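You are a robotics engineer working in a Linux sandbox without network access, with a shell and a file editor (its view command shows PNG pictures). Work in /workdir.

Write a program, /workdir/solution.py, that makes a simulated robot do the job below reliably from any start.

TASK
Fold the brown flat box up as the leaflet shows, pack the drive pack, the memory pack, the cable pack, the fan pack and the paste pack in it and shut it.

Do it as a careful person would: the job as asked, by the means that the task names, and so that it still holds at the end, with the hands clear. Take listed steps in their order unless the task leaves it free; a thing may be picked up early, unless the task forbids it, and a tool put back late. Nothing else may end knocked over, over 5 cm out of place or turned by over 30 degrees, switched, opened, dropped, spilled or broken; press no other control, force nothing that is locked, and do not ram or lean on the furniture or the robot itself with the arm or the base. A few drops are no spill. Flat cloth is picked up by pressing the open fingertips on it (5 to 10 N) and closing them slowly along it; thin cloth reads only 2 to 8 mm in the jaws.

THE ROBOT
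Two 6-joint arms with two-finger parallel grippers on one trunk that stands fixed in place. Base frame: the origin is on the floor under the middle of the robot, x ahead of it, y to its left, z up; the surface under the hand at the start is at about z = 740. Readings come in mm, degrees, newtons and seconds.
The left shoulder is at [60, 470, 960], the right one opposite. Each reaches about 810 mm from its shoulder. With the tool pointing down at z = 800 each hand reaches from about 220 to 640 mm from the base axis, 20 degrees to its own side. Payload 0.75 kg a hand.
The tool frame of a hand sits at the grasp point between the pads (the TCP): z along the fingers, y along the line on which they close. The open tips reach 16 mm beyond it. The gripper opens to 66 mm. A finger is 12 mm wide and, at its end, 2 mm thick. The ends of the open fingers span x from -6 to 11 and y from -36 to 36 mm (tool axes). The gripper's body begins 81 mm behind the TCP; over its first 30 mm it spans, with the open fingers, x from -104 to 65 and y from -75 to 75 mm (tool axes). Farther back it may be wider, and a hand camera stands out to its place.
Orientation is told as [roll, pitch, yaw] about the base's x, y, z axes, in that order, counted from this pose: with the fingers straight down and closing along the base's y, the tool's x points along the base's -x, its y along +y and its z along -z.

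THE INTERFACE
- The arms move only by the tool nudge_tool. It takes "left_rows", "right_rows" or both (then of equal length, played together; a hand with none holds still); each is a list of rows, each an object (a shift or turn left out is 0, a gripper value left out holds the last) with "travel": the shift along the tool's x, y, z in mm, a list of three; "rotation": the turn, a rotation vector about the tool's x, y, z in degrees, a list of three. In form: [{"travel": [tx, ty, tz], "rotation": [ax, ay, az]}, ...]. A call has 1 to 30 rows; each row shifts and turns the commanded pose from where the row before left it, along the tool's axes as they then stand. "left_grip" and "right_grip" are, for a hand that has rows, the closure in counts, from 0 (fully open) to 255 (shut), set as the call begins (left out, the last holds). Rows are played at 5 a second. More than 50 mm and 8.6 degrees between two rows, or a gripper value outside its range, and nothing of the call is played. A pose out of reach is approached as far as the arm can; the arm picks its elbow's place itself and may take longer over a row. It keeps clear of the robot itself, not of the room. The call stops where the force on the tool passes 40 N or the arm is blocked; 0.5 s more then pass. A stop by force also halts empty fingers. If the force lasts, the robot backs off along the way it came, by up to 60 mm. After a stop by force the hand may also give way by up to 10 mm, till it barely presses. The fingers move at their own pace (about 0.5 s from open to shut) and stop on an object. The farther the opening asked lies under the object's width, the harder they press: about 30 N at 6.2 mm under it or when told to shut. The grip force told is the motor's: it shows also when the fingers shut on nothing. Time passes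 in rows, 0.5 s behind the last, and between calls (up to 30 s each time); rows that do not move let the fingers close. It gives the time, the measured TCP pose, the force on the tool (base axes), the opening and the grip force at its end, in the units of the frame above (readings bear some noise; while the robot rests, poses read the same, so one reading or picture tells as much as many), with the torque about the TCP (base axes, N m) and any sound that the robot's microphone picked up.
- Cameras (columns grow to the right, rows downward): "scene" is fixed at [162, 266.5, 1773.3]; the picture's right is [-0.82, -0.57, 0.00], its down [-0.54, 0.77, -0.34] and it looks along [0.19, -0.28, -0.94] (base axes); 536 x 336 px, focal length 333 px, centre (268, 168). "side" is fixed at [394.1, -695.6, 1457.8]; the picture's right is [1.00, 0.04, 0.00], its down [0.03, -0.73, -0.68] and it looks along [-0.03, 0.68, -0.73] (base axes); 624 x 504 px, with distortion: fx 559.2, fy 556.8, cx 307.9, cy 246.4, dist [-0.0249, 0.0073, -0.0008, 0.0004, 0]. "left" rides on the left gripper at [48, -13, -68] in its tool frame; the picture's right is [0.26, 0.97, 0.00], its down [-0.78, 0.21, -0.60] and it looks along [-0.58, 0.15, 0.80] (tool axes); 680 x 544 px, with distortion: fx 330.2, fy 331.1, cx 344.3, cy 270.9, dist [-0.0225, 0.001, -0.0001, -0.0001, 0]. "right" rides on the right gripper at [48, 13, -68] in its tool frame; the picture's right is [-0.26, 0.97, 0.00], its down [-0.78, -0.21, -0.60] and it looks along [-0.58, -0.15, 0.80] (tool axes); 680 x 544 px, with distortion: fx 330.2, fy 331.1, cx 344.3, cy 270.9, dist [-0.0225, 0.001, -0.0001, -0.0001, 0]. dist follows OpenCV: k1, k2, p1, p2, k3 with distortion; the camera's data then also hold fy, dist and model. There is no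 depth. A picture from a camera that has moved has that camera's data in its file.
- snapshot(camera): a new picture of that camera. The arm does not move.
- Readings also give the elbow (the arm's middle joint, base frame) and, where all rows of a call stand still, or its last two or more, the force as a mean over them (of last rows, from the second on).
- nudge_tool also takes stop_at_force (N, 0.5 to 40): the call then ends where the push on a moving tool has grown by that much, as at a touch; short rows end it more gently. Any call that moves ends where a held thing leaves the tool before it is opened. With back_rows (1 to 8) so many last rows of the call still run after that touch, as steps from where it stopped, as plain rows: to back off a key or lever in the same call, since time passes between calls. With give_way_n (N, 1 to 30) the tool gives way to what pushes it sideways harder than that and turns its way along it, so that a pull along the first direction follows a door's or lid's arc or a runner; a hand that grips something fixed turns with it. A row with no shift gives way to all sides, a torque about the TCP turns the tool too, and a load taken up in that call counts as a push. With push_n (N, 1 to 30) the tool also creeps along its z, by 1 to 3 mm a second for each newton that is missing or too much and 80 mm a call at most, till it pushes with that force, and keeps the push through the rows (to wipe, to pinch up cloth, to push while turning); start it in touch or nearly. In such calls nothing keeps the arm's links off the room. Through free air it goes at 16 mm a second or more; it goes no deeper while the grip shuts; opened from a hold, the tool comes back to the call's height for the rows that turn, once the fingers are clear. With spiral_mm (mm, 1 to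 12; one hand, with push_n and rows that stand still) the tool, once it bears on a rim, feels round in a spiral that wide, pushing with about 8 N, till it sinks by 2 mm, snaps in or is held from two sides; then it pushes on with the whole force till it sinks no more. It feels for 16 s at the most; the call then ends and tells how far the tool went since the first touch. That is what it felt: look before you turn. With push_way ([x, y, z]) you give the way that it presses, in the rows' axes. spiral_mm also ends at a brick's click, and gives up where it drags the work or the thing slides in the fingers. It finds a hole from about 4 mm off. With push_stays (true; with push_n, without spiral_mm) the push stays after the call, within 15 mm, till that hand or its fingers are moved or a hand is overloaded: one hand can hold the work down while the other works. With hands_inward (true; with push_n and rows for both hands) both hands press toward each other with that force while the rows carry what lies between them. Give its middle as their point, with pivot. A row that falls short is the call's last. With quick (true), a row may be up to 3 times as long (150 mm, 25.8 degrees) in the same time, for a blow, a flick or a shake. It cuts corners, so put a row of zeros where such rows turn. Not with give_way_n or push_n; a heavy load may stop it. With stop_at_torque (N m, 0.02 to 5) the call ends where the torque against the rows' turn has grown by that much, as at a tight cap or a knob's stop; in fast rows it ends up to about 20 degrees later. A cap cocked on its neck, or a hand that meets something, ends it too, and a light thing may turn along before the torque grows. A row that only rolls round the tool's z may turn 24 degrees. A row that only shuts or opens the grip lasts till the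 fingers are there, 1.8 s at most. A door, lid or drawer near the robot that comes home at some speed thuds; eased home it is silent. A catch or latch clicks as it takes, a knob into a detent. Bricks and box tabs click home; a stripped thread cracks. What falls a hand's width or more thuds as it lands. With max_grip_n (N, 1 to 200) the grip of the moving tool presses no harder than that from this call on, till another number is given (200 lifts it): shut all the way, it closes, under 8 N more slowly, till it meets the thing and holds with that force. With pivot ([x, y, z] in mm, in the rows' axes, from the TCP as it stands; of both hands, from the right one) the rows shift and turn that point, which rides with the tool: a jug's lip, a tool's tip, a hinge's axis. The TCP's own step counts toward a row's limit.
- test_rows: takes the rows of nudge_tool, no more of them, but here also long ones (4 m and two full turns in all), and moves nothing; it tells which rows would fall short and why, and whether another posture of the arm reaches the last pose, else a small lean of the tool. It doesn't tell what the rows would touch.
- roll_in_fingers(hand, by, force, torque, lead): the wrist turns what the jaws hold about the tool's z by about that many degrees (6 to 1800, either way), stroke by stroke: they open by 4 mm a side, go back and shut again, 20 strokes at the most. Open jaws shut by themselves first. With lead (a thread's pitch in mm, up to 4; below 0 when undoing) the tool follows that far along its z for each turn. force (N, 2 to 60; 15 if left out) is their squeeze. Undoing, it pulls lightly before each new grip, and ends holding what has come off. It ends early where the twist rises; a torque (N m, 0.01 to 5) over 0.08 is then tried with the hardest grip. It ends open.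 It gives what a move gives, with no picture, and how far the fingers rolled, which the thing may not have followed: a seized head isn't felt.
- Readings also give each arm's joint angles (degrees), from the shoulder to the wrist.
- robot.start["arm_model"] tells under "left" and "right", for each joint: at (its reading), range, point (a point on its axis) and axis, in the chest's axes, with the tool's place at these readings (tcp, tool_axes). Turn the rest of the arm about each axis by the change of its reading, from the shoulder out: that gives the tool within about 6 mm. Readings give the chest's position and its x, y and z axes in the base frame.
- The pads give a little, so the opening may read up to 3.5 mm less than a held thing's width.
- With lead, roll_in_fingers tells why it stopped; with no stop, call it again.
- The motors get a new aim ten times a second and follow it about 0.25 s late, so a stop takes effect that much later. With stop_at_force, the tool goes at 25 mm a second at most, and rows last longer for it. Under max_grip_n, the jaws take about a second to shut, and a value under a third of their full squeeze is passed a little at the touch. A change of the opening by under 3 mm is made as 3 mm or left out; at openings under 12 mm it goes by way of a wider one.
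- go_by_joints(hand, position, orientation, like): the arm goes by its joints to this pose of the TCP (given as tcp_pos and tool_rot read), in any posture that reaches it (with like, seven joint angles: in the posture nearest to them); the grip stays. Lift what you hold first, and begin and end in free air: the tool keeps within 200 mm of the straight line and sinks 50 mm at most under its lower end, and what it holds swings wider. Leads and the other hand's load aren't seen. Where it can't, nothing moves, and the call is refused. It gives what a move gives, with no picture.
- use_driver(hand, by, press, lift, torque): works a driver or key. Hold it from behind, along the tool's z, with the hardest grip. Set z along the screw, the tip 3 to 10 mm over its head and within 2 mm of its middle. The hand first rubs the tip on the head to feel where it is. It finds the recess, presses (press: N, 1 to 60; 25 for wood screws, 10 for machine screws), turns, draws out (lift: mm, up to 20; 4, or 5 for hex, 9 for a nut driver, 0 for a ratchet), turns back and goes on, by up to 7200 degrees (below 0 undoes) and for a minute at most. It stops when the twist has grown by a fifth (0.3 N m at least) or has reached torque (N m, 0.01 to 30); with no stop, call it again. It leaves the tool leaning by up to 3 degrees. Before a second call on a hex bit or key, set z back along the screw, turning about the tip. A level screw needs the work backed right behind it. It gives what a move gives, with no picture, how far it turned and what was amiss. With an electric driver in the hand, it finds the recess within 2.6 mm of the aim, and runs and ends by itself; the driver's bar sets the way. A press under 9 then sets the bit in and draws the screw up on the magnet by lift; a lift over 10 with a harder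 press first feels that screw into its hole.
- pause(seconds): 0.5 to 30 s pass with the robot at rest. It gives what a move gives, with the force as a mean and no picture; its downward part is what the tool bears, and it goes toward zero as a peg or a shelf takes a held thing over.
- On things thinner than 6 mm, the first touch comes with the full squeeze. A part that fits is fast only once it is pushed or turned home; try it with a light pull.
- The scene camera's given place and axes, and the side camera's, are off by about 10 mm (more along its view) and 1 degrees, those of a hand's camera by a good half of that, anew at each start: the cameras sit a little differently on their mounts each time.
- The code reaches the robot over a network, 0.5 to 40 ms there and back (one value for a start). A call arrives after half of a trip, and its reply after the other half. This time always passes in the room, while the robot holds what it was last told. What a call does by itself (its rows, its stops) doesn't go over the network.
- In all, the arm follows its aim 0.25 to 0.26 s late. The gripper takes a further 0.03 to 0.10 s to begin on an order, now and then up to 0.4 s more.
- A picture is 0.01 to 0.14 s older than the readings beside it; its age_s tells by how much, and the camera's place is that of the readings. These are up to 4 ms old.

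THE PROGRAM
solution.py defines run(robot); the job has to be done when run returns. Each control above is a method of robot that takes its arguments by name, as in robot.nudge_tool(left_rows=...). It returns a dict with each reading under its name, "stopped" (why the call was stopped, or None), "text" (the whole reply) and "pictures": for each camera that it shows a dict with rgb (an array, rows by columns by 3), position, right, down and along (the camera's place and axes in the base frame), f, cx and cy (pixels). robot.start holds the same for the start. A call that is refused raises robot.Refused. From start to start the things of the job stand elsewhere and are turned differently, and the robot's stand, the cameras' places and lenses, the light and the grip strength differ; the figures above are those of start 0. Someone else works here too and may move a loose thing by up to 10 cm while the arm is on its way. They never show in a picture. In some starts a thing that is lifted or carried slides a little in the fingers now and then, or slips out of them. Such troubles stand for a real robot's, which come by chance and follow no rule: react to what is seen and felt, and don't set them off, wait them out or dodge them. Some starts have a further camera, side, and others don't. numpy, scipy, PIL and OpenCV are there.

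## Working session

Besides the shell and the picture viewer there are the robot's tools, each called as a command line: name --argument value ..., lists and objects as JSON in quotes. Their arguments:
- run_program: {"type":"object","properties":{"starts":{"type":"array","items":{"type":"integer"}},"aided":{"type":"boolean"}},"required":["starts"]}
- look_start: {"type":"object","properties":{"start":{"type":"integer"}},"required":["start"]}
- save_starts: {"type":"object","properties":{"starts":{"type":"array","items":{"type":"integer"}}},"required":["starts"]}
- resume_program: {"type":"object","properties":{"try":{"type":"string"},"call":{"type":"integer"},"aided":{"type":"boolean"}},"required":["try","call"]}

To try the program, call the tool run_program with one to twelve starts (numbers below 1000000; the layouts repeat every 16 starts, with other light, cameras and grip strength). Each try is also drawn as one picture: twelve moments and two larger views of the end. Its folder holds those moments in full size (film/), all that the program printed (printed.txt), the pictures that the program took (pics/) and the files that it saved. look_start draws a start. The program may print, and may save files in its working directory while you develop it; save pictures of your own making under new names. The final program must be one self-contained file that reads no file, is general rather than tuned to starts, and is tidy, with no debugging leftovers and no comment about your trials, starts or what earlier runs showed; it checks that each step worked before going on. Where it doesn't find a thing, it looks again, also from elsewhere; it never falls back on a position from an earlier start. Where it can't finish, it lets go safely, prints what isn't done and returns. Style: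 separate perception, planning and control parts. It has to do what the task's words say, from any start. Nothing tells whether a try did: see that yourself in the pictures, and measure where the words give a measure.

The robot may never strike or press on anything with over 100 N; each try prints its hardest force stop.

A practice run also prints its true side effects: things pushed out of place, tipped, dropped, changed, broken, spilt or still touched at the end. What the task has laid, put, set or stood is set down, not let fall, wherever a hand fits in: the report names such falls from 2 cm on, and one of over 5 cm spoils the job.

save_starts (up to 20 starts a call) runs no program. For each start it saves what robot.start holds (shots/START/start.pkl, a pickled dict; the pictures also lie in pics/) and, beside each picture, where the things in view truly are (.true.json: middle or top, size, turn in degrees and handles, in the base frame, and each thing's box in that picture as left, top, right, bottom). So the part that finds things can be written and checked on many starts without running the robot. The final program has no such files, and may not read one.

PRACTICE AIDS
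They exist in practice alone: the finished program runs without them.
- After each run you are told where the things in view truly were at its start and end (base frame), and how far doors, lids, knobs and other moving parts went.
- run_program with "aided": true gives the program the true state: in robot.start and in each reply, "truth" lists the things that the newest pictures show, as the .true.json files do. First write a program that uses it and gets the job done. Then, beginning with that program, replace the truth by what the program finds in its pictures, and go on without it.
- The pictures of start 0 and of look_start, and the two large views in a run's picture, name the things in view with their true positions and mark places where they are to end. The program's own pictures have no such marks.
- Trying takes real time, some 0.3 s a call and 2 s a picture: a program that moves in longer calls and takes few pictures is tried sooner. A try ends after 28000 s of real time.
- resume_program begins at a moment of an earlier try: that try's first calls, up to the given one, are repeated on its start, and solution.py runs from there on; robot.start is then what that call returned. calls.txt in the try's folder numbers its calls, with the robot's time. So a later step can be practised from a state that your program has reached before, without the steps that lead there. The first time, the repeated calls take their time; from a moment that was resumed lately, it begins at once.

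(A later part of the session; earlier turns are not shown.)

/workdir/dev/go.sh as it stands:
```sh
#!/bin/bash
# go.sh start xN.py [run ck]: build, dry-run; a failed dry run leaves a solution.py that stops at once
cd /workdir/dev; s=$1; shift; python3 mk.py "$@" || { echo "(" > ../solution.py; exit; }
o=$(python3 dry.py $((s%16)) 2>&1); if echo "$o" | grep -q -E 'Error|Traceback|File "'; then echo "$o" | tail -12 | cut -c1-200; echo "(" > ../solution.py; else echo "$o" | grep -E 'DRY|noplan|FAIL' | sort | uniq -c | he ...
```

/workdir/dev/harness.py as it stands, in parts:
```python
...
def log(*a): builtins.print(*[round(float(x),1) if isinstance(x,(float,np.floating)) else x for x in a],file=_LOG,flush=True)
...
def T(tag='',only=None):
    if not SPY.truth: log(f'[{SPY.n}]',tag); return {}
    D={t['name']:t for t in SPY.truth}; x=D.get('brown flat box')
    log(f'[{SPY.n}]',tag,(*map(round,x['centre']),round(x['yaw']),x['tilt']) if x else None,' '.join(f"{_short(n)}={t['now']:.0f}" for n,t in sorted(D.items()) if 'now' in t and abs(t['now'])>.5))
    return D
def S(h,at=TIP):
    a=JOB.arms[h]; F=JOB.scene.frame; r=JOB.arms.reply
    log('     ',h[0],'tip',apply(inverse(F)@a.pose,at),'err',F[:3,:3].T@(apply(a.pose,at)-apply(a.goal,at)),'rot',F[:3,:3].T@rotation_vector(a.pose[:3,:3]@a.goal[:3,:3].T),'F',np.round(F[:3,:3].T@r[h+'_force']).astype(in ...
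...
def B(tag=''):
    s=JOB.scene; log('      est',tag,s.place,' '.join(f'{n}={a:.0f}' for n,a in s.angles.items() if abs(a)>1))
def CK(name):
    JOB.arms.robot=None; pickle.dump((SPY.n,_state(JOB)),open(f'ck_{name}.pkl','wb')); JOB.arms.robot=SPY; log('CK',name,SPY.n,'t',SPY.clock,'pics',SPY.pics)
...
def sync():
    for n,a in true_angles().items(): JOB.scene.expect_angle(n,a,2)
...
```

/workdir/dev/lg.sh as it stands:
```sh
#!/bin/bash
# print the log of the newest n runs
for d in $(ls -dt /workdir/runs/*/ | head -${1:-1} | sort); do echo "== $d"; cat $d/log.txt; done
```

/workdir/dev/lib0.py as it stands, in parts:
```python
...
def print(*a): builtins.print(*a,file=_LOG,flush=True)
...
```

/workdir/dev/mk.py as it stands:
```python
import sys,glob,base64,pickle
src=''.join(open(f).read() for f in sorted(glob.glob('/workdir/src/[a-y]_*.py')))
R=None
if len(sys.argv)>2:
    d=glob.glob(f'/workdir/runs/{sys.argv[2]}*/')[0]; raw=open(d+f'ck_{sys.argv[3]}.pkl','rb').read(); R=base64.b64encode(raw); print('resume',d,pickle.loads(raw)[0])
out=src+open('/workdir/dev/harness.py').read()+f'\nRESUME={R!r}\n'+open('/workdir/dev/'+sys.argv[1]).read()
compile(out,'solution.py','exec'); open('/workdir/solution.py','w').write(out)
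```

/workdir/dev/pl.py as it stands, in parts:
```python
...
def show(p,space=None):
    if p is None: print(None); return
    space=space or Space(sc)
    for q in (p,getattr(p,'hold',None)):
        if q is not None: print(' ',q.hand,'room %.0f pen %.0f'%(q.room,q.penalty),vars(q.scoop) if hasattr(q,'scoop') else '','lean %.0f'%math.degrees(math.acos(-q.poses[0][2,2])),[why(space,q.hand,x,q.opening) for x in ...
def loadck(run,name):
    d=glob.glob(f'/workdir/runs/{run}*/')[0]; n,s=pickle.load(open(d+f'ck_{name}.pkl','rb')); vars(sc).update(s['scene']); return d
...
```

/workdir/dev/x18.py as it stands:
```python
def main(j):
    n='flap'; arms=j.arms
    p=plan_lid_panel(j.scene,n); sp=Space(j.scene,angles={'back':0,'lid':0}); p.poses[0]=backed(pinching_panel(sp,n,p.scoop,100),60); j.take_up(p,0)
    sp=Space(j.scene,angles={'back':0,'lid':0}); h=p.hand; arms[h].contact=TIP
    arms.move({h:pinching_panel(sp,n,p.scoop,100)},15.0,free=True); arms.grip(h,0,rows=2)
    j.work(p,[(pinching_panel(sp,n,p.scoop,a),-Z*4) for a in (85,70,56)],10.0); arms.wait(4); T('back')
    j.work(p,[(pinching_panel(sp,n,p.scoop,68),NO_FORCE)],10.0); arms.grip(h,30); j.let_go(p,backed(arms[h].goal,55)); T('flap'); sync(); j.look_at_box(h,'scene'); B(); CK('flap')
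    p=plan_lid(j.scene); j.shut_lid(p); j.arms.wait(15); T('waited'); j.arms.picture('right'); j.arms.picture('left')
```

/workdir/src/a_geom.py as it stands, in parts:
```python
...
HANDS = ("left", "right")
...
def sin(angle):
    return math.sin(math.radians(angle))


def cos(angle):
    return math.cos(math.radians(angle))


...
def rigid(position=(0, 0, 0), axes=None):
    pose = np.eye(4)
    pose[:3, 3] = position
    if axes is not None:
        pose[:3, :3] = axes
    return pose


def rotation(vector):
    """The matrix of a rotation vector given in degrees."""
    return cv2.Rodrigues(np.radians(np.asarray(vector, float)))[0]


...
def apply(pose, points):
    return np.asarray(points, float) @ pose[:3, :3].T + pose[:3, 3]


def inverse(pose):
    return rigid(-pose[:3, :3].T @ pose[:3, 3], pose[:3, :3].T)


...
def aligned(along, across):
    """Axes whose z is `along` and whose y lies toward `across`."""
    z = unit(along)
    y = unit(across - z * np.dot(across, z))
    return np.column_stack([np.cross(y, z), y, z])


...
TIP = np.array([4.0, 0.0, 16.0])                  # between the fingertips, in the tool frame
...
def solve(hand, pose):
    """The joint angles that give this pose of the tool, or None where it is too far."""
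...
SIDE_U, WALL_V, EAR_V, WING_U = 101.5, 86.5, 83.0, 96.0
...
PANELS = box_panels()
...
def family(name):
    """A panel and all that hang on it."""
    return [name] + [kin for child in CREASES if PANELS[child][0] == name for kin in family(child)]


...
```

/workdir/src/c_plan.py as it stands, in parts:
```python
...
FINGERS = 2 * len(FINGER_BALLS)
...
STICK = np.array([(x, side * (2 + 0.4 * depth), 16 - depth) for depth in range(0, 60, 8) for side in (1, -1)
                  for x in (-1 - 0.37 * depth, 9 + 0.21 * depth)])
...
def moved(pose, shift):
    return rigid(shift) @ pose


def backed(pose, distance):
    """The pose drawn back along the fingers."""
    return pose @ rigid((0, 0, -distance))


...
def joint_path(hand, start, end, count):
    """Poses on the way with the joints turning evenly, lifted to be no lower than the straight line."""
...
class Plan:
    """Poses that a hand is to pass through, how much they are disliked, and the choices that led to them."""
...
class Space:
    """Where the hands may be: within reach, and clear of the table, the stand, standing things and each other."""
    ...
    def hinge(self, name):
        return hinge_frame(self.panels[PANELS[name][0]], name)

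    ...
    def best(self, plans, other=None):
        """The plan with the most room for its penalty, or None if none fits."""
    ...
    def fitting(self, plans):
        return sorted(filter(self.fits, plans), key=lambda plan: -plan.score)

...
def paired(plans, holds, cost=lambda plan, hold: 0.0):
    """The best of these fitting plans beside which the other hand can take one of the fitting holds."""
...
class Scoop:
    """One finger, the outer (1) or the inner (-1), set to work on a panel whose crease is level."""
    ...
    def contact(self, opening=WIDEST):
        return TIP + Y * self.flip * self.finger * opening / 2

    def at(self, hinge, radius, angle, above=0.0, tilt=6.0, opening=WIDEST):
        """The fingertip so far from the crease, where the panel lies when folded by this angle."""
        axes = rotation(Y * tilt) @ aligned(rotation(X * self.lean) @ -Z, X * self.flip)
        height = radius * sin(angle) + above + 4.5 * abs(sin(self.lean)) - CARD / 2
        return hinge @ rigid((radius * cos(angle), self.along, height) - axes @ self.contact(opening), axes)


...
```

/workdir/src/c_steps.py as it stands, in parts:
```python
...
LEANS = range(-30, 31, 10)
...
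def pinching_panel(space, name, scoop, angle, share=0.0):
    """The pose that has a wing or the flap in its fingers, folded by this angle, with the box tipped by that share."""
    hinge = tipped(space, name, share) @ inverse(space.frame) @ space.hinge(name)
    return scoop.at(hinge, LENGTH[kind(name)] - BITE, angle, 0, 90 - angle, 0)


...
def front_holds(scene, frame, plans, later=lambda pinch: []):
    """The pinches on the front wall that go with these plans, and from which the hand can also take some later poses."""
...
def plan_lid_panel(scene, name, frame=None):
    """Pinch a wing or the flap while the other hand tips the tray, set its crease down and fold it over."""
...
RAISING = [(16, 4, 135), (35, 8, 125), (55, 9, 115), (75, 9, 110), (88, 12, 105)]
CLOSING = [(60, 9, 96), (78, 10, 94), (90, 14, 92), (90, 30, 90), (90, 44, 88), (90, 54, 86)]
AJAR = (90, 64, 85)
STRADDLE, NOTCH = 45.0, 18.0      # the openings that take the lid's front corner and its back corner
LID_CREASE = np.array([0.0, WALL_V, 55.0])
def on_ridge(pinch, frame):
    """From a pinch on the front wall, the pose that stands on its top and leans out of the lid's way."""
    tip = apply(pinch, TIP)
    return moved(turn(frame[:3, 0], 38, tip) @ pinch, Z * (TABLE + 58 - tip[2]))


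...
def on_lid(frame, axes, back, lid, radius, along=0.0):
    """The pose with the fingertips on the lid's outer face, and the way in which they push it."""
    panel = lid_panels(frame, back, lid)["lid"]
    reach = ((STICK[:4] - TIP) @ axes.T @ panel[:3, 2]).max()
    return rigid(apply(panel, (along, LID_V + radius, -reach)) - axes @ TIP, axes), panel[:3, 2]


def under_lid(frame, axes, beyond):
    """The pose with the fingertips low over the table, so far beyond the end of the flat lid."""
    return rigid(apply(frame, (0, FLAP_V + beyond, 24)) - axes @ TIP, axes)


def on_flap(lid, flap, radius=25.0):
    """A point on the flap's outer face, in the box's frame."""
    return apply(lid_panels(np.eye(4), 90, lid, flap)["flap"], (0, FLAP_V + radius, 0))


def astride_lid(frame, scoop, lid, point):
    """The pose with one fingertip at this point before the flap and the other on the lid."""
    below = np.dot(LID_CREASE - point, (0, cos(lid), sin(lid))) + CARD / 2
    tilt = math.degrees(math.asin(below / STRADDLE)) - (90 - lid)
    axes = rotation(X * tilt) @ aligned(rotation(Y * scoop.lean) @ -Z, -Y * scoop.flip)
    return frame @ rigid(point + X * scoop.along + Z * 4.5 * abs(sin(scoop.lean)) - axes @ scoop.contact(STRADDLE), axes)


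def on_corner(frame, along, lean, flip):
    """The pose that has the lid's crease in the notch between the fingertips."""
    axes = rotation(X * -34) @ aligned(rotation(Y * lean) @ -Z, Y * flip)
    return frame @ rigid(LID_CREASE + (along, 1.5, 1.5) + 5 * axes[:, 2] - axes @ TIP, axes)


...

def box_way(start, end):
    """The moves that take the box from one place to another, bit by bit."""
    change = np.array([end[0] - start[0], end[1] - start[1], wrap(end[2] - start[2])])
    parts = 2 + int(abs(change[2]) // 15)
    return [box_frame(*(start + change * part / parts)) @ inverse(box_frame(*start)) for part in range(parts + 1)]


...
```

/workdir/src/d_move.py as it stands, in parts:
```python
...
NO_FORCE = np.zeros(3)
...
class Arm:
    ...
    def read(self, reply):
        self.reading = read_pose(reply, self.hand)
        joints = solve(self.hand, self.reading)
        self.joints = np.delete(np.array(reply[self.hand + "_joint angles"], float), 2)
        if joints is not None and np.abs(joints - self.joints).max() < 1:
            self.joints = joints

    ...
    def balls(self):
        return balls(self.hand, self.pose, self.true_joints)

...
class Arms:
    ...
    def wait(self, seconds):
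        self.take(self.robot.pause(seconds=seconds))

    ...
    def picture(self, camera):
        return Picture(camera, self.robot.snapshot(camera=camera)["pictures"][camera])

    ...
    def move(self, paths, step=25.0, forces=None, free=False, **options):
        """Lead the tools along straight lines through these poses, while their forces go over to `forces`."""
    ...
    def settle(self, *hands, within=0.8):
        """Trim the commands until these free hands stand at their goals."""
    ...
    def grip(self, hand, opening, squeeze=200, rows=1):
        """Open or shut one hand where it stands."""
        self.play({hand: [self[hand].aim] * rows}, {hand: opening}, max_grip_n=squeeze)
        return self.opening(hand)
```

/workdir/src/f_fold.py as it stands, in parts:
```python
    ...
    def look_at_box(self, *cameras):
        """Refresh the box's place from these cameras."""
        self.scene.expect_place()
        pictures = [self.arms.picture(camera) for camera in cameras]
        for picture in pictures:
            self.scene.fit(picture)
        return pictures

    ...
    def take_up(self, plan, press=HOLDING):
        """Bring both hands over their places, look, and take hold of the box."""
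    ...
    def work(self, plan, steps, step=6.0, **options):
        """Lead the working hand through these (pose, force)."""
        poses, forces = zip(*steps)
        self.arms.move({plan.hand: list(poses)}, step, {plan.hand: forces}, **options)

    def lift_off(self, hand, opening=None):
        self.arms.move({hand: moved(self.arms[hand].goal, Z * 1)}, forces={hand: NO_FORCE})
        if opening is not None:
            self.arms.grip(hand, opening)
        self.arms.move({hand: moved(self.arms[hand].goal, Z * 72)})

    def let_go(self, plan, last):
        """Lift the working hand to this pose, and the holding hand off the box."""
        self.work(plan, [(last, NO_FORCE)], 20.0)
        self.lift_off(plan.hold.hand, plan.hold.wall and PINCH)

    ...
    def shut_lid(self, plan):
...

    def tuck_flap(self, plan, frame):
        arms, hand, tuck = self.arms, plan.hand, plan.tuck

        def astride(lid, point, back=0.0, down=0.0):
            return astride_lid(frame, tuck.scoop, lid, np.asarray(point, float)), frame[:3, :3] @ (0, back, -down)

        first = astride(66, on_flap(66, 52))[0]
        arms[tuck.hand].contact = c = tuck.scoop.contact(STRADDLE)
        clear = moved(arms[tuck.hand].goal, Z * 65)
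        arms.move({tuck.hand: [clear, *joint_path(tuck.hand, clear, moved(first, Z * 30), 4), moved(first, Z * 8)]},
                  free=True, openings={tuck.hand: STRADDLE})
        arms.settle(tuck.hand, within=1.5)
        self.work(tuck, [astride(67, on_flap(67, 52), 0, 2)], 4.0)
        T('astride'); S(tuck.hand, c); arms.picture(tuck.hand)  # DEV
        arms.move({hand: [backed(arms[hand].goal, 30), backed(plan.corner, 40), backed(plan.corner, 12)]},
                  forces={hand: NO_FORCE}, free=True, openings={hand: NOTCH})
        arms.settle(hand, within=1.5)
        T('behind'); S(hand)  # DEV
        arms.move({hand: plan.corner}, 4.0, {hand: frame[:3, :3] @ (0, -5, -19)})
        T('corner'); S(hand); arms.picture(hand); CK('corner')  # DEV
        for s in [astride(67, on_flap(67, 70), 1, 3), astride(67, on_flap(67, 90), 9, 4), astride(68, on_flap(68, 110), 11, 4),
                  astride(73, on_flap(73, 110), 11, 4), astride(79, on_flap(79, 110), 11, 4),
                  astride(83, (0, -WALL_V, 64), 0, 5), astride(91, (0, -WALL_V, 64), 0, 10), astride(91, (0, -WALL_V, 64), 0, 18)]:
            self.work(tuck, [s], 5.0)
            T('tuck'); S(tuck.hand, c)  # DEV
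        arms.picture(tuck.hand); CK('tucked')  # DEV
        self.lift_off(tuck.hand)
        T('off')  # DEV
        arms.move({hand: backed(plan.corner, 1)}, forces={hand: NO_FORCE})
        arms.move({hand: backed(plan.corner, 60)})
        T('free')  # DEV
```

```bash
cd /workdir
python3 - <<'E'
p='/workdir/src/c_steps.py'; s=open(p).read()
a=s.index("def on_corner"); b=s.index("def box_way")
new='''def behind_box(frame, axes, along):
    """The pose with the shut fingertips on the table and the fingers against the back wall."""
    corners = (STICK - TIP) @ axes.T @ frame[:3, :3]
    height = -corners[:, 2].min()
    reach = -corners[corners[:, 2] + height < 58, 1].min()
    return rigid(apply(frame, (along, WALL_V + reach, height)) - axes @ TIP, axes)


def plan_tuck(scene, frame, plan):
    """How the holding hand takes the lid over from the pushing hand, which then backs the box."""
    pusher, hand = on_lid(frame, plan.axes, *AJAR)[0], plan.hold.hand
    space, tucks = Space(scene, frame, without=list(PANELS)), []
    for along, lean, flip in itertools.product((0, -25, 25, -45, 45), LEANS, (1, -1)):
        scoop = Scoop(along, lean, flip)
        poses = [astride_lid(frame, scoop, lid, on_flap(lid, flap)) for lid, flap in ((66, 55), (79, 110))]
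        poses += [astride_lid(frame, scoop, 91, np.array([0, -WALL_V, 64]))]
        tucks.append(Plan(hand, [plan.hold.poses[-1], *poses], 0.2 * abs(lean) + 0.05 * abs(along), STRADDLE, scoop=scoop))
    tuck = space.best(tucks, balls(plan.hand, pusher, solve(plan.hand, pusher), 0.0)[FINGERS:])
    if tuck is None:
        return None
    stops = []
    for tilt, lean in itertools.product((4, 12), LEANS):
        upright = frame[:3, :3] @ rotation(Y * lean) @ (0, -sin(tilt), -cos(tilt))
        stop = behind_box(frame, aligned(upright, plan.axes[:, 1]), tuck.scoop.along)
        stops.append(Plan(plan.hand, [pusher, moved(stop, Z * 70), stop], 0.2 * abs(lean) + 0.3 * tilt, 0.0))
    tuck.stop = space.best(stops, tuck.balls[len(tuck.balls) // 4:])
    return tuck.stop and tuck


def plan_lid(scene, frame=None):
    """One hand raises and pushes the lid while the other tips and holds the tray."""
    space = Space(scene, frame, without=family("back"))
    frame, plans = space.frame, []
    for hand, tilt, swing, roll in itertools.product(HANDS, (36, 46), range(-45, 46, 15), (0, 90, 180, 270)):
        axes = frame[:3, :3] @ rotation(Z * swing) @ aligned((0, -sin(tilt), -cos(tilt)), X) @ rotation(Z * roll)
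        start = under_lid(frame, axes, 20)
        poses = [moved(start, Z * 70), start] + [on_lid(frame, axes, *step)[0] for step in (RAISING[2], CLOSING[2], AJAR)]
        plans.append(Plan(hand, poses, 0.15 * abs(swing) + 0.3 * (46 - tilt), 0.0, axes=axes))
    plans = space.fitting(plans)
    for plan in plans:
        plan.poses = plan.poses[:4]
    holds = front_holds(scene, frame, plans, lambda pinch: [on_ridge(pinch, frame), backed(on_ridge(pinch, frame), 50)])
    for _ in range(4):
        plan = paired(plans, holds)
        if plan is None:
            return None
        plan.tuck = plan_tuck(scene, frame, plan)
        if plan.tuck is not None:
            return plan
        plans.remove(plan)
    return None


'''
s=s[:a]+new+s[b:]
s=s.replace("STRADDLE, NOTCH = 45.0, 18.0      # the openings that take the lid's front corner and its back corner","STRADDLE = 45.0                   # the opening that takes the lid's front corner")
open(p,'w').write(s)
p='/workdir/src/f_fold.py'; s=open(p).read()
a=s.index("    def tuck_flap")
new='''    def tuck_flap(self, plan, frame):
        arms, hand, tuck = self.arms, plan.hand, plan.tuck
        tucker, stop = arms[tuck.hand], tuck.stop.poses[-1]

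        def astride(lid, point, back=0.0, down=0.0):
            return astride_lid(frame, tuck.scoop, lid, np.asarray(point, float)), frame[:3, :3] @ (0, back, -down)

        first = astride(66, on_flap(66, 45))[0]
        tucker.contact = c = tuck.scoop.contact(STRADDLE)
        clear = moved(tucker.goal, Z * 65)
        arms.move({tuck.hand: [clear, *joint_path(tuck.hand, clear, moved(first, Z * 30), 4), moved(first, Z * 8)]},
                  free=True, openings={tuck.hand: STRADDLE})
        arms.settle(tuck.hand, within=1.5)
        self.work(tuck, [astride(66, on_flap(66, 45), 0, 1)], 4.0)
        T('astride'); S(tuck.hand, c)  # DEV
        behind = moved(stop, frame[:3, 1] * 12)
        arms.move({hand: [backed(arms[hand].goal, 30), moved(behind, Z * 70), moved(behind, Z * 7)]},
                  forces={hand: NO_FORCE}, free=True)
        arms.move({hand: moved(stop, Z * 7)}, 6.0, free=True)
        arms.settle(hand, within=1.5)
        T('behind'); S(hand)  # DEV
        arms.move({hand: stop}, 4.0, {hand: -Z * 18})
        T('stop'); S(hand); arms.picture(tuck.hand); CK('stop')  # DEV
        self.work(tuck, [astride(66, on_flap(66, flap), back, 2) for flap, back in ((70, 1), (85, 5))], 4.0)
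        T('bent'); S(tuck.hand, c)  # DEV
        shift = np.zeros(3)
        for lid, flap in ((67, 100), (68, 108), (70, 110), (72, 110), (75, 110), (79, 110)):
            pose, force = astride(lid, on_flap(lid, flap), 6, 3)
            self.work(tuck, [(moved(pose, shift), force)], 4.0)
            shift = np.clip(shift + 0.8 * (apply(pose, c) - apply(tucker.pose, c)), -14, 14)
            T('tuck'); S(tuck.hand, c); log('shift', frame[:3, :3].T @ shift)  # DEV
        arms.picture(tuck.hand)  # DEV
        for s in [astride(83, (0, -WALL_V, 65), 0, 3), astride(91, (0, -WALL_V, 65), 0, 6), astride(91, (0, -WALL_V, 65), 0, 15)]:
            self.work(tuck, [s], 5.0)
            T('tuck'); S(tuck.hand, c)  # DEV
        arms.picture(tuck.hand); CK('tucked')  # DEV
        self.lift_off(tuck.hand)
        T('off')  # DEV
        arms.move({hand: moved(stop, Z * 1)}, forces={hand: NO_FORCE})
        arms.move({hand: [moved(behind, Z * 8), moved(behind, Z * 90)]})
        T('free')  # DEV
'''
s=s[:a]+new
open(p,'w').write(s)
E
sed -i 's/for a in (85,70,56)/for a in (85,70,55,40)/' dev/x18.py
cat > /tmp/t.py <<'E'
exec(open('/workdir/dev/pl.py').read())
loadck('046','wings'); t=time.time(); p=plan_lid(sc); print(time.time()-t); show(p); sp=Space(sc,without=list(PANELS)); show(p.tuck,sp); show(p.tuck.stop,sp)
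F=inverse(sc.frame); x=F@p.tuck.stop.poses[-1]; print(apply(x,TIP),100*x[:3,:3].T)
E
python3 /tmp/t.py; dev/go.sh 1 x18.py 046 wings
```

```text
0.44069552421569824
  left room 20 pen 0  lean 46 ['jnt2 72', 'thing0 41', 'jnt4 55', 'jnt4 45']
  right room 19 pen 0  lean 0 ['thing7 19', 'str 41', 'thing5 20', 'str 60']
  right room 14 pen 5 {'along': -25, 'lean': -20, 'flip': 1, 'finger': 1} lean 38 ['str 60', 'str 59', 'jnt4 13', 'stand 32']
  left room 6 pen 5  lean 46 ['jnt4 38', 'str 27', 'jnt1 26']
[-25. 100.   1.] [[   0. -100.    7.]
 [ -94.    3.   34.]
 [ -34.   -7.  -94.]]
resume /workdir/runs/046_start1/ 408
built
```

resume_program --try "046_start1" --call 408 --aided true

```text
start 1: the program ran to its end; ended at 659 s after 72 calls; force stops 0; side effects: flat box lid is still touched; picture: runs/048_start1/film.png
truly, at the start (base frame, mm): brown flat box middle [411.0, -69.0, 741.0], turned -12.0 degrees; drive pack middle [428.0, 339.0, 748.0], turned -74.0 degrees; brown flat box inside top [412.0, -67.0, 743.0], turned -12.0 degrees; memory pack middle [293.0, 329.0, 748.0], turned -3.0 degrees; cable pack middle [481.0, -332.0, 749.0], turned -141.0 degrees; fan pack middle [430.0, -488.0, 749.0], turned 110.0 degrees; paste pack middle [575.0, 380.0, 749.0], turned -101.0 degrees; brown flat box front wall middle [388.0, -180.0, 741.0], turned to -0.0 degrees (shut 90.0, open 0.0); brown flat box wall top middle [381.0, -209.0, 741.0], turned to -0.0 degrees (shut 90.0, open 0.0); brown flat box inner wall middle [375.0, -238.0, 741.0], turned to -0.0 degrees (shut 90.0, open 0.0); brown flat box left front ear middle [263.0, -153.0, 741.0], turned to -0.0 degrees (shut 90.0, open 0.0); brown flat box left lid wing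 middle [343.0, 175.0, 741.0], turned to 0.0 degrees (shut 90.0, open 0.0); brown flat box right front ear middle [513.0, -206.0, 741.0], turned to -0.0 degrees (shut 90.0, open 0.0); brown flat box left side middle [286.0, -42.0, 741.0], turned to 0.0 degrees (shut 90.0, open 0.0); brown flat box left back ear middle [309.0, 68.0, 741.0], turned to 0.0 degrees (shut 90.0, open 0.0); brown flat box right side middle [537.0, -96.0, 741.0], turned to 0.0 degrees (shut 90.0, open 0.0)
truly, at the end (base frame, mm): brown flat box middle [404.0, -65.0, 742.0], turned 9.0 degrees; drive pack middle [440.0, 403.0, 748.0], turned -81.0 degrees; brown flat box inside top [404.0, -64.0, 743.0], turned 9.0 degrees; memory pack middle [283.0, 329.0, 748.0], turned -15.0 degrees; cable pack middle [481.0, -332.0, 749.0], turned -141.0 degrees; fan pack middle [430.0, -488.0, 749.0], turned 110.0 degrees; paste pack middle [575.0, 380.0, 749.0], turned -101.0 degrees; brown flat box lid flap middle [413.0, -123.0, 861.0], turned to 88.5 degrees (shut 90.0, open 0.0); brown flat box back wall middle [390.0, 23.0, 768.0], turned to 83.9 degrees (shut 90.0, open 0.0); brown flat box lid middle [400.0, -43.0, 837.0], turned to 64.5 degrees (shut 90.0, open 0.0); brown flat box left lid wing middle [310.0, -71.0, 821.0], turned to 98.7 degrees (shut 90.0, open 0.0); brown flat box left back ear middle [320.0, 5.0, 768.0], turned to 91.2 degrees (shut 90.0, open 0.0); brown flat box wall top middle [417.0, -148.0, 795.0], turned to 78.6 degrees (shut 90.0, open 0.0); brown flat box right back ear middle [463.0, 28.0, 768.0], turned to 91.2 degrees (shut 90.0, open 0.0); brown flat box front wall middle [417.0, -151.0, 768.0], turned to 89.6 degrees (shut 90.0, open 0.0); brown flat box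 left side middle [304.0, -81.0, 768.0], turned to 89.6 degrees (shut 90.0, open 0.0)
truly, parts that move: brown flat box front wall turns from 90 (shut) to 0 (open) degrees: -0 at the start, -0 to 90.1 on the way, 89.6 at the end; brown flat box wall top turns from 90 (shut) to 0 (open) degrees: -0 at the start, -0 to 78.9 on the way, 78.6 at the end; brown flat box inner wall turns from 90 (shut) to 0 (open) degrees: -0 at the start, -0 to 102 on the way, 100.5 at the end; brown flat box left front ear turns from 90 (shut) to 0 (open) degrees: -0 at the start, -0 to -0 on the way, -0 at the end; brown flat box left lid wing turns from 90 (shut) to 0 (open) degrees: 0 at the start, 0 to 99 on the way, 98.7 at the end; brown flat box right front ear turns from 90 (shut) to 0 (open) degrees: -0 at the start, -0 to -0 on the way, -0 at the end; brown flat box left side turns from 90 (shut) to 0 (open) degrees: 0 at the start, 0 to 89.7 on the way, 89.6 at the end; brown flat box left back ear turns from 90 (shut) to 0 (open) degrees: 0 at the start, 0 to 100.2 on the way, 91.2 at the end
```

```bash
cd /workdir; dev/lg.sh | sed 's/fwall=90 //; s/innerwall=10. //; s/walltop=[78]. *//; s/[-+]fear=90 //g; s/[-+]wing=99 //g; s/[-+]side=89 //g' | cut -c1-200 | grep -v est
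```

```text
== /workdir/runs/048_start1/
left room 20.0 pen 0.0 hold front 18.9 0.0
pinch 8.2 32.9
[414] held (403, -52, 741, 8, 0) lid=-1 flap=102 
[418] back (403, -52, 741, 8, 0) lid=-2 flap=41 
[424] flap (403, -52, 741, 8, 0) lid=-2 flap=68 
CK flap 426 t 574.8 pics 5
left room 20.0 pen 0.0 hold front 17.4 0.0
pinch 8.2 32.9
[434] held (403, -52, 742, 8, 0) lid=-2 flap=68 
[435] tipped (402, -54, 758, 8, 11) lid=-2 flap=68 
[436] under (402, -54, 758, 8, 11) lid=-2 flap=68 
[437] down (404, -51, 744, 7, 1) lid=9 flap=69 
[439] raised (405, -53, 743, 8, 1) bwall=90 lid=9 flap=69 
[440] relaxed (403, -52, 742, 8, 0) lid=2 flap=69 
[445] ridge (403, -53, 741, 8, 0) bwall=50 lid=2 flap=69 
      r tip [  1.5 -85.7  55.9] err [-0.  -0.7 -2.1] rot [-0.   0.1 -0.3] F [ 0 -1 18] w 0.0 23.9
CK raised 446 t 603.2 pics 9
[447] close (403, -53, 741, 8, 0) bwall=91 -bear=96 lid=54 flap=69 
      l tip [ -3.   18.1 105.6] err [-3.  -0.2 -1.9] rot [ 0.2  0.2 -0.5] F [-4  7  3] w 0.0 25.9
[451] ajar (403, -53, 741, 8, 0) bwall=91 -bear=96 lid=65 flap=69 
      l tip [-3.5 11.3 92. ] err [-3.5 -0.2 -3.1] rot [ 0.4  0.2 -0.8] F [-3  6  5] w 0.0 25.7
CK ajar 451 t 611.1 pics 10
[454] astride (403, -53, 741, 8, 0) bwall=91 -bear=96 lid=65 flap=69 
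      r tip [-25.5 -86.  114. ] err [-0.5 -0.2 -1. ] rot [-0.   0.  -0.2] F [1 1 3] w 44.7 0.0
[459] behind (402, -56, 741, 8, 0) bwall=91 -bear=96 lid=65 flap=69 +bear=96 
      l tip [-24.5  99.5   7.2] err [-0.3  0.7 -0.9] rot [ 0.1  0.1 -0. ] F [ 8 -9 -3] w 0.0 26.1
[460] stop (403, -57, 741, 7, 0) bwall=91 -bear=98 lid=65 flap=69 +bear=98 
      l tip [-23.2  98.9   4.8] err [1.  0.1 3.8] rot [-0.4 -0.5 -0.7] F [-4  7 27] w 0.0 25.8
CK stop 461 t 626.8 pics 11
[462] bent (403, -57, 741, 7, 0) bwall=91 -bear=100 lid=62 flap=110 +bear=100 
      r tip [-24.1 -69.6 107.3] err [0.9 5.7 5.8] rot [ 0.5 -0.7  0.6] F [6 4 0] w 44.9 0.5
[463] tuck (403, -57, 741, 7, 0) bwall=91 -bear=100 lid=63 flap=124 +bear=100 
      r tip [-26.6 -63.8  96.8] err [-1.6  6.3  0.8] rot [ 0.3 -0.2  0.4] F [3 0 4] w 45.0 1.0
shift [ 1.3 -5.  -0.6]
[464] tuck (403, -57, 741, 7, 0) bwall=91 -bear=100 lid=64 flap=127 +bear=100 
      r tip [-26.8 -63.   93.1] err [-3.1  9.4  1.2] rot [ 0.4 -0.1  0.7] F [ 2 -1  6] w 45.0 0.4
shift [ 2.7 -8.5 -1.1]
[465] tuck (403, -57, 741, 7, 0) bwall=91 -bear=100 lid=67 flap=127 +bear=100 
      r tip [-26.8 -65.2  86.2] err [-4.6 11.   0.2] rot [ 0.5 -0.3  0.6] F [0 0 4] w 45.2 1.2
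shift [  4.2 -10.5  -0.4]
[466] tuck (403, -57, 741, 7, 0) bwall=91 -bear=100 lid=69 flap=128 +bear=100 
      r tip [-26.8 -66.1  81.6] err [-6.  12.9  0.3] rot [ 0.4 -0.   0.9] F [3 3 2] w 45.2 1.0
shift [  5.7 -12.4  -0.3]
[467] tuck (404, -58, 741, 8, 0) bwall=91 -bear=99 lid=72 flap=127 +bear=99 
      r tip [-25.  -68.9  73.9] err [-5.6 13.2  0.7] rot [ 0.3 -0.2  1.6] F [1 2 4] w 45.3 2.4
shift [  5.6 -13.1  -0.6]
[468] tuck (403, -58, 741, 8, 0) bwall=91 -bear=98 lid=77 flap=126 +bear=98 
      r tip [-25.6 -70.6  63.5] err [-6.2 12.9  1.5] rot [ 0.1 -0.1  1.5] F [2 1 4] w 45.3 1.4
shift [  6.1 -13.   -1.3]
[470] tuck (403, -60, 741, 8, 0) bwall=91 -bear=97 lid=78 flap=126 +bear=97 
      r tip [-27.7 -78.5  69.2] err [-2.7  8.   2.6] rot [ 1.1  0.1 -1.1] F [-6 -3  7] w 48.6 11.9
[471] tuck (404, -61, 741, 8, 0) bwall=91 -bear=94 -side=90 lid=92 flap=89 
      r tip [-27.  -87.3  63.5] err [-2.  -0.8 -3. ] rot [ 0.1  0.1 -0.6] F [-4 -6  6] w 44.7 0.0
[472] tuck (404, -61, 741, 8, 0) bwall=90 -bear=94 -side=90 lid=92 flap=88 
      r tip [-26.8 -86.5  63.5] err [-1.8  0.  -3.1] rot [-0.2 -0.1 -0.5] F [-3 -3 17] w 44.1 0.0
CK tucked 473 t 639.3 pics 13
[475] off (404, -65, 742, 9, 0) bwall=84 -bear=91 lid=64 flap=89 +bear=91 
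[477] free (404, -65, 742, 9, 0) bwall=84 -bear=91 lid=64 flap=88 +bear=91 
[478] waited (404, -65, 742, 9, 0) bwall=84 -bear=91 lid=64 flap=88 +bear=91 
```

```bash
cd /workdir
python3 - <<'E'
p='/workdir/src/f_fold.py'; s=open(p).read()
a=s.index("        self.work(tuck, [astride(66, on_flap(66, flap), back, 2)"); b=s.index("        arms.picture(tuck.hand)  # DEV\n        for s in [astride(83")
s=s[:a]+'''        frame = moved(frame, frame[:3, 1] * (np.dot(apply(arms[hand].pose, TIP) - apply(stop, TIP), frame[:3, 1]) - 4))
        self.work(tuck, [astride(66, on_flap(66, flap), back, 2) for flap, back in ((70, 0), (85, 1.5))], 4.0)
        T('bent'); S(tuck.hand, c)  # DEV
        extra = 0.0
        for lid, flap in ((67, 98), (68, 106), (70, 108), (72, 108), (75, 108), (79, 108)):
            pose, force = astride(lid, on_flap(lid, flap), 1.5, 3)
            self.work(tuck, [(moved(pose, frame[:3, 1] * extra), force)], 4.0)
            extra = np.clip(extra + 0.7 * np.dot(apply(pose, c) - apply(tucker.pose, c), frame[:3, 1]), -4, 14)
            T('tuck'); S(tuck.hand, c); log('extra', extra)  # DEV
'''+s[b:]
s=s.replace("        self.lift_off(tuck.hand)\n        T('off')  # DEV\n","        self.lift_off(tuck.hand)\n        T('off')  # DEV\n        self.lift_off(tuck.hand)  # DEV\n")
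open(p,'w').write(s)
E
sed -i 's/for a in (85,70,55,40)/for a in (85,70,55,40,26)/; s/p.scoop,68),NO/p.scoop,55),NO/' dev/x18.py; dev/go.sh 1 x18.py 046 wings
```

```text
resume /workdir/runs/046_start1/ 408
built
```

resume_program --try "046_start1" --call 408 --aided true

```text
start 1: the program ran to its end; ended at 565 s after 10 calls; force stops 1, the hardest at 40 N; side effects: flat box front is still touched; flat box inner is still touched; flat box flap is still touched; picture: runs/049_start1/film.png
truly, at the start (base frame, mm): brown flat box middle [411.0, -69.0, 741.0], turned -12.0 degrees; drive pack middle [428.0, 339.0, 748.0], turned -74.0 degrees; brown flat box inside top [412.0, -67.0, 743.0], turned -12.0 degrees; memory pack middle [293.0, 329.0, 748.0], turned -3.0 degrees; cable pack middle [481.0, -332.0, 749.0], turned -141.0 degrees; fan pack middle [430.0, -488.0, 749.0], turned 110.0 degrees; paste pack middle [575.0, 380.0, 749.0], turned -101.0 degrees; brown flat box front wall middle [388.0, -180.0, 741.0], turned to -0.0 degrees (shut 90.0, open 0.0); brown flat box wall top middle [381.0, -209.0, 741.0], turned to -0.0 degrees (shut 90.0, open 0.0); brown flat box inner wall middle [375.0, -238.0, 741.0], turned to -0.0 degrees (shut 90.0, open 0.0); brown flat box left front ear middle [263.0, -153.0, 741.0], turned to -0.0 degrees (shut 90.0, open 0.0); brown flat box left lid wing middle [343.0, 175.0, 741.0], turned to 0.0 degrees (shut 90.0, open 0.0); brown flat box right front ear middle [513.0, -206.0, 741.0], turned to -0.0 degrees (shut 90.0, open 0.0); brown flat box left side middle [286.0, -42.0, 741.0], turned to 0.0 degrees (shut 90.0, open 0.0); brown flat box left back ear middle [309.0, 68.0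, 741.0], turned to 0.0 degrees (shut 90.0, open 0.0); brown flat box right side middle [537.0, -96.0, 741.0], turned to 0.0 degrees (shut 90.0, open 0.0)
truly, at the end (base frame, mm): brown flat box middle [402.0, -53.0, 742.0], turned 8.0 degrees; drive pack middle [440.0, 403.0, 748.0], turned -81.0 degrees; brown flat box inside top [402.0, -51.0, 743.0], turned 8.0 degrees; memory pack middle [283.0, 329.0, 748.0], turned -15.0 degrees; cable pack middle [481.0, -332.0, 749.0], turned -141.0 degrees; fan pack middle [430.0, -488.0, 749.0], turned 110.0 degrees; paste pack middle [575.0, 380.0, 749.0], turned -101.0 degrees; brown flat box lid flap middle [356.0, 265.0, 756.0], turned to 35.6 degrees (shut 90.0, open 0.0); brown flat box inner wall middle [414.0, -132.0, 770.0], turned to 102.0 degrees (shut 90.0, open 0.0); brown flat box front wall middle [414.0, -139.0, 768.0], turned to 89.7 degrees (shut 90.0, open 0.0); brown flat box wall top middle [414.0, -135.0, 795.0], turned to 78.4 degrees (shut 90.0, open 0.0); brown flat box lid middle [370.0, 166.0, 743.0], turned to -2.4 degrees (shut 90.0, open 0.0); brown flat box right side middle [503.0, -38.0, 768.0], turned to 88.7 degrees (shut 90.0, open 0.0); brown flat box right lid wing middle [462.0, 183.0, 764.0], turned to 99.1 degrees (shut 90.0, open 0.0); brown flat box left side middle [301.0, -67.0, 768.0], turned to 88.7 degrees (shut 90.0, open 0.0); brown flat box left lid wing middle [277.0, 156.0, 764.0], turned to 99.0 degrees (shut 90.0, open 0.0)
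truly, parts that move: brown flat box front wall turns from 90 (shut) to 0 (open) degrees: -0 at the start, -0 to 89.7 on the way, 89.7 at the end; brown flat box wall top turns from 90 (shut) to 0 (open) degrees: -0 at the start, -0 to 78.4 on the way, 78.4 at the end; brown flat box inner wall turns from 90 (shut) to 0 (open) degrees: -0 at the start, -0 to 102 on the way, 102 at the end; brown flat box left front ear turns from 90 (shut) to 0 (open) degrees: -0 at the start, -0 to -0 on the way, -0 at the end; brown flat box left lid wing turns from 90 (shut) to 0 (open) degrees: 0 at the start, 0 to 99 on the way, 99 at the end; brown flat box right front ear turns from 90 (shut) to 0 (open) degrees: -0 at the start, -0 to -0 on the way, -0 at the end; brown flat box left side turns from 90 (shut) to 0 (open) degrees: 0 at the start, 0 to 88.7 on the way, 88.7 at the end; brown flat box left back ear turns from 90 (shut) to 0 (open) degrees: 0 at the start, 0 to 96.3 on the way, 96.3 at the end
```

```bash
cd /workdir; dev/lg.sh | sed 's/fwall=90 //; s/innerwall=10. //; s/walltop=[78]. *//; s/[-+]fear=90 //g; s/[-+]wing=99 //g; s/[-+]side=89 //g' | cut -c1-200 | grep -v est | sed -n '5,6p;20,$p'
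```

```text
  !! 418 ['stopped in row 15 (left hand): the force on the tool passed its limit at 40 N (the readings are from after the stop); the commanded pose is now the measured one']
n
<run_path>.Failed: the arms were stopped (stopped in row 15 (left hand): the force on the tool passed its limit at 40 N (the readings are from after the stop); the commanded pose is now the measured o
```

```bash
cd /workdir; cat > dev/x18.py <<'E'
def main(j):
    n='flap'; arms=j.arms
    p=plan_lid_panel(j.scene,n); sp=Space(j.scene,angles={'back':0,'lid':0}); p.poses[0]=backed(pinching_panel(sp,n,p.scoop,100),60); j.take_up(p,0)
    sp=Space(j.scene,angles={'back':0,'lid':0}); h=p.hand; arms[h].contact=TIP; H=sp.hinge(n)
    arms.move({h:pinching_panel(sp,n,p.scoop,100)},15.0,free=True); arms.grip(h,0,rows=2)
    j.work(p,[(pinching_panel(sp,n,p.scoop,a),-Z*4) for a in (85,70,55,44)],10.0); arms.wait(2); T('back')
    j.work(p,[(pinching_panel(sp,n,p.scoop,68),NO_FORCE)],10.0); arms.grip(h,30); arms.move({h:backed(arms[h].goal,55)})
    arms.move({h:[p.scoop.at(H,34,85,40,0,0),p.scoop.at(H,34,85,0,0,0)]},free=True,openings={h:0})
    j.work(p,[(p.scoop.at(H,34,a,0,0,0),-Z*f) for a,f in ((70,2),(50,4),(35,4),(26,4))],6.0); arms.wait(4); T('pressed back')
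    j.let_go(p,p.scoop.at(H,30,85,60,0,0)); T('flap'); sync(); j.look_at_box(h,'scene'); B(); CK('flap')
    p=plan_lid(j.scene); j.shut_lid(p); j.arms.wait(15); T('waited'); j.arms.picture('right'); j.arms.picture('left')
E
dev/go.sh 1 x18.py 046 wings
```

```text
resume /workdir/runs/046_start1/ 408
built
```

resume_program --try "046_start1" --call 408 --aided true

```text
start 1: the program ran to its end; ended at 667 s after 78 calls; force stops 0; side effects: none; picture: runs/050_start1/film.png
truly, at the start (base frame, mm): brown flat box middle [411.0, -69.0, 741.0], turned -12.0 degrees; drive pack middle [428.0, 339.0, 748.0], turned -74.0 degrees; brown flat box inside top [412.0, -67.0, 743.0], turned -12.0 degrees; memory pack middle [293.0, 329.0, 748.0], turned -3.0 degrees; cable pack middle [481.0, -332.0, 749.0], turned -141.0 degrees; fan pack middle [430.0, -488.0, 749.0], turned 110.0 degrees; paste pack middle [575.0, 380.0, 749.0], turned -101.0 degrees; brown flat box front wall middle [388.0, -180.0, 741.0], turned to -0.0 degrees (shut 90.0, open 0.0); brown flat box wall top middle [381.0, -209.0, 741.0], turned to -0.0 degrees (shut 90.0, open 0.0); brown flat box inner wall middle [375.0, -238.0, 741.0], turned to -0.0 degrees (shut 90.0, open 0.0); brown flat box left front ear middle [263.0, -153.0, 741.0], turned to -0.0 degrees (shut 90.0, open 0.0); brown flat box left lid wing middle [343.0, 175.0, 741.0], turned to 0.0 degrees (shut 90.0, open 0.0); brown flat box right front ear middle [513.0, -206.0, 741.0], turned to -0.0 degrees (shut 90.0, open 0.0); brown flat box left side middle [286.0, -42.0, 741.0], turned to 0.0 degrees (shut 90.0, open 0.0); brown flat box left back ear middle [309.0, 68.0, 741.0], turned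 to 0.0 degrees (shut 90.0, open 0.0); brown flat box right side middle [537.0, -96.0, 741.0], turned to 0.0 degrees (shut 90.0, open 0.0)
truly, at the end (base frame, mm): brown flat box middle [403.0, -51.0, 742.0], turned 9.0 degrees; drive pack middle [440.0, 403.0, 748.0], turned -81.0 degrees; brown flat box inside top [403.0, -49.0, 743.0], turned 9.0 degrees; memory pack middle [283.0, 329.0, 748.0], turned -15.0 degrees; cable pack middle [481.0, -332.0, 749.0], turned -141.0 degrees; fan pack middle [430.0, -488.0, 749.0], turned 110.0 degrees; paste pack middle [575.0, 380.0, 749.0], turned -101.0 degrees; brown flat box left back ear middle [318.0, 17.0, 769.0], turned to 96.2 degrees (shut 90.0, open 0.0); brown flat box back wall middle [385.0, 61.0, 741.0], turned to -0.0 degrees (shut 90.0, open 0.0); brown flat box right back ear middle [462.0, 39.0, 769.0], turned to 96.3 degrees (shut 90.0, open 0.0); brown flat box lid middle [368.0, 168.0, 741.0], turned to -0.0 degrees (shut 90.0, open 0.0); brown flat box left lid wing middle [275.0, 156.0, 762.0], turned to 98.9 degrees (shut 90.0, open 0.0); brown flat box left side middle [302.0, -67.0, 768.0], turned to 88.8 degrees (shut 90.0, open 0.0); brown flat box wall top middle [416.0, -133.0, 795.0], turned to 78.5 degrees (shut 90.0, open 0.0); brown flat box right lid wing middle [461.0, 186.0, 762.0], turned to 99.1 degrees (shut 90.0, open 0.0); brown flat box right side middle [504.0, -35.0, 768.0], turned to 88.8 degrees (shut 90.0, open 0.0)
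truly, parts that move: brown flat box front wall turns from 90 (shut) to 0 (open) degrees: -0 at the start, -0 to 90.5 on the way, 89.6 at the end; brown flat box wall top turns from 90 (shut) to 0 (open) degrees: -0 at the start, -0 to 78.8 on the way, 78.5 at the end; brown flat box inner wall turns from 90 (shut) to 0 (open) degrees: -0 at the start, -0 to 101.9 on the way, 100.5 at the end; brown flat box left front ear turns from 90 (shut) to 0 (open) degrees: -0 at the start, -0 to -0 on the way, -0 at the end; brown flat box left lid wing turns from 90 (shut) to 0 (open) degrees: 0 at the start, 0 to 99 on the way, 98.9 at the end; brown flat box right front ear turns from 90 (shut) to 0 (open) degrees: -0 at the start, -0 to -0 on the way, -0 at the end; brown flat box left side turns from 90 (shut) to 0 (open) degrees: 0 at the start, 0 to 88.8 on the way, 88.8 at the end; brown flat box left back ear turns from 90 (shut) to 0 (open) degrees: 0 at the start, 0 to 96.3 on the way, 96.2 at the end
```

```bash
cd /workdir; dev/lg.sh | sed 's/fwall=90 //; s/innerwall=10. //; s/walltop=[78]. *//; s/[-+]fear=90 //g; s/[-+]wing=99 //g; s/[-+]side=89 //g' | cut -c1-200 | grep -v est | sed -n '5,7p;21,$p'
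```

```text
[419] back (402, -52, 741, 8, 0) lid=-2 flap=45 
[425] pressed back (403, -52, 742, 8, 0) lid=-2 flap=21 
[429] flap (402, -53, 741, 8, 0) lid=-2 flap=48 
      l tip [ -2.8  20.4 101.8] err [-2.8  2.1 -5.7] rot [0.6 0.4 0. ] F [-5  7  3] w 0.0 25.9
[456] ajar (402, -51, 742, 9, 0) -bear=96 +bear=96 
      l tip [-1.5 13.4 88.4] err [-1.5  1.9 -6.8] rot [ 0.6  0.3 -0.1] F [-4  8  3] w 0.0 25.8
CK ajar 456 t 619.1 pics 10
[460] astride (402, -51, 742, 9, 0) -bear=96 +bear=96 
      r tip [-26.5 -86.5 113. ] err [-1.5 -0.7 -2. ] rot [-0.4  0.3 -0.1] F [1 0 2] w 44.7 0.0
[463] behind (402, -51, 742, 9, 0) -bear=96 +bear=96 
      l tip [-24.7  99.5   8.1] err [-0.9 -0.6  0.1] rot [0.2 0.1 0.2] F [-6  8  1] w 0.0 25.3
[464] stop (403, -51, 741, 9, 0) -bear=96 +bear=96 
      l tip [-24.6 100.8   2.4] err [-0.7  0.7  1.3] rot [0.3 0.  0. ] F [-1  5 29] w 0.0 26.2
CK stop 465 t 633.6 pics 11
[466] bent (403, -51, 741, 9, 0) -bear=96 +bear=96 
      r tip [-27.9 -76.9 101.1] err [-2.9  1.7 -0.3] rot [-0.1  0.1  0.2] F [ 6  5 -1] w 44.7 0.0
[467] tuck (403, -51, 741, 9, 0) -bear=96 +bear=96 
      r tip [-27.7 -71.4  93.7] err [-2.7  2.8 -2.5] rot [-0.2  0.3  0.1] F [1 1 3] w 44.7 0.1
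extra -2.0
[468] tuck (403, -51, 741, 9, 0) -bear=96 +bear=96 
      r tip [-28.  -71.3  89.3] err [-3.   2.2 -3.4] rot [-0.2  0.3  0.1] F [1 1 3] w 44.7 0.1
extra -2.1
[469] tuck (403, -51, 741, 9, 0) -bear=96 +bear=96 
      r tip [-27.9 -72.5  83.4] err [-2.9  1.5 -3.7] rot [-0.   0.7 -0.1] F [1 1 4] w 44.7 0.0
extra -1.7
[470] tuck (403, -51, 741, 9, 0) -bear=96 +bear=96 
      r tip [-29.3 -72.1  78.5] err [-4.3  2.3 -3.2] rot [-0.4  0.5  0.1] F [1 1 4] w 44.7 0.0
extra -2.1
[471] tuck (403, -51, 741, 9, 0) -bear=96 +bear=96 
      r tip [-29.7 -73.9  69.6] err [-4.7  2.1 -3.9] rot [-0.5  0.6  0.2] F [1 1 4] w 44.7 0.0
extra -2.1
[472] tuck (403, -51, 741, 9, 0) -bear=96 +bear=96 
      r tip [-29.6 -74.8  59.4] err [-4.6  2.  -3.1] rot [-0.4  0.6  0.2] F [1 2 3] w 44.7 0.1
extra -2.0
[474] tuck (403, -51, 741, 9, 0) -bear=96 +bear=96 
      r tip [-27.9 -92.6  62. ] err [-2.9 -2.8 -4.6] rot [-0.5  0.7 -0.2] F [-5 -6  2] w 44.7 0.1
[475] tuck (403, -51, 741, 9, 0) -bear=96 +bear=96 
      r tip [-30.1 -92.5  58.1] err [-5.1 -2.6 -8.5] rot [-0.2  1.1 -0.4] F [-5 -7  2] w 44.7 0.0
[476] tuck (403, -52, 741, 9, 0) -bear=96 +bear=96 
      r tip [-31.6 -93.7  51.5] err [ -6.6  -3.9 -15. ] rot [-0.6  1.5 -0.6] F [-2 -1  2] w 44.7 0.0
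CK tucked 477 t 645.5 pics 13
[479] off (403, -52, 741, 9, 0) -bear=96 +bear=96 
[483] free (403, -51, 742, 9, 0) -bear=96 +bear=96 
[484] waited (403, -51, 742, 9, 0) -bear=96 +bear=96 
```

```bash
cd /workdir; dev/lg.sh | sed 's/fwall=90 //; s/innerwall=10. //; s/walltop=[78]. *//; s/[-+]fear=90 //g; s/[-+]wing=99 //g; s/[-+]side=89 //g' | cut -c1-200 | sed -n '8,24p'; grep -n "CK flap" runs/050*/log.txt
```

```text
[429] flap (402, -53, 741, 8, 0) lid=-2 flap=48 
      est  [403.5 -48.2   8.7] front=89 ridge=78 inner=101 back=1 flap=47 side+=91 front ear+=87 back ear+=97 wing+=102 side-=89 front ear-=87 back ear-=96 wing-=99
CK flap 431 t 582.4 pics 5
left room 20.0 pen 0.0 hold front 17.6 0.0
pinch 8.2 33.1
      est held [402.1 -48.7   8.5] front=89 ridge=78 inner=101 lid=-1 flap=46 side+=91 front ear+=87 back ear+=97 wing+=99 side-=89 front ear-=87 back ear-=96 wing-=99
[437] held (402, -53, 741, 8, 0) lid=-2 flap=48 
[438] tipped (404, -54, 756, 8, 10) lid=-8 flap=41 
[439] under (420, -75, 759, 8, 11) lid=-14 flap=45 
[440] down (402, -52, 742, 9, 0) flap=68 
[442] raised (402, -52, 741, 9, 0) -bear=96 +bear=96 
[443] relaxed (402, -52, 741, 9, 0) flap=68 
[450] ridge (402, -52, 741, 9, 0) flap=68 
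      r tip [ -0.  -83.4  55.7] err [-1.4 -0.1 -2.3] rot [-0.3  0.2  0.2] F [ 0 -2 18] w 0.0 23.8
CK raised 451 t 611.2 pics 9
[452] close (402, -52, 741, 9, 0) -bear=96 +bear=96 
      l tip [ -2.8  20.4 101.8] err [-2.8  2.1 -5.7] rot [0.6 0.4 0. ] F [-5  7  3] w 0.0 25.9
9:CK flap 431 t 582.4 pics 5
```

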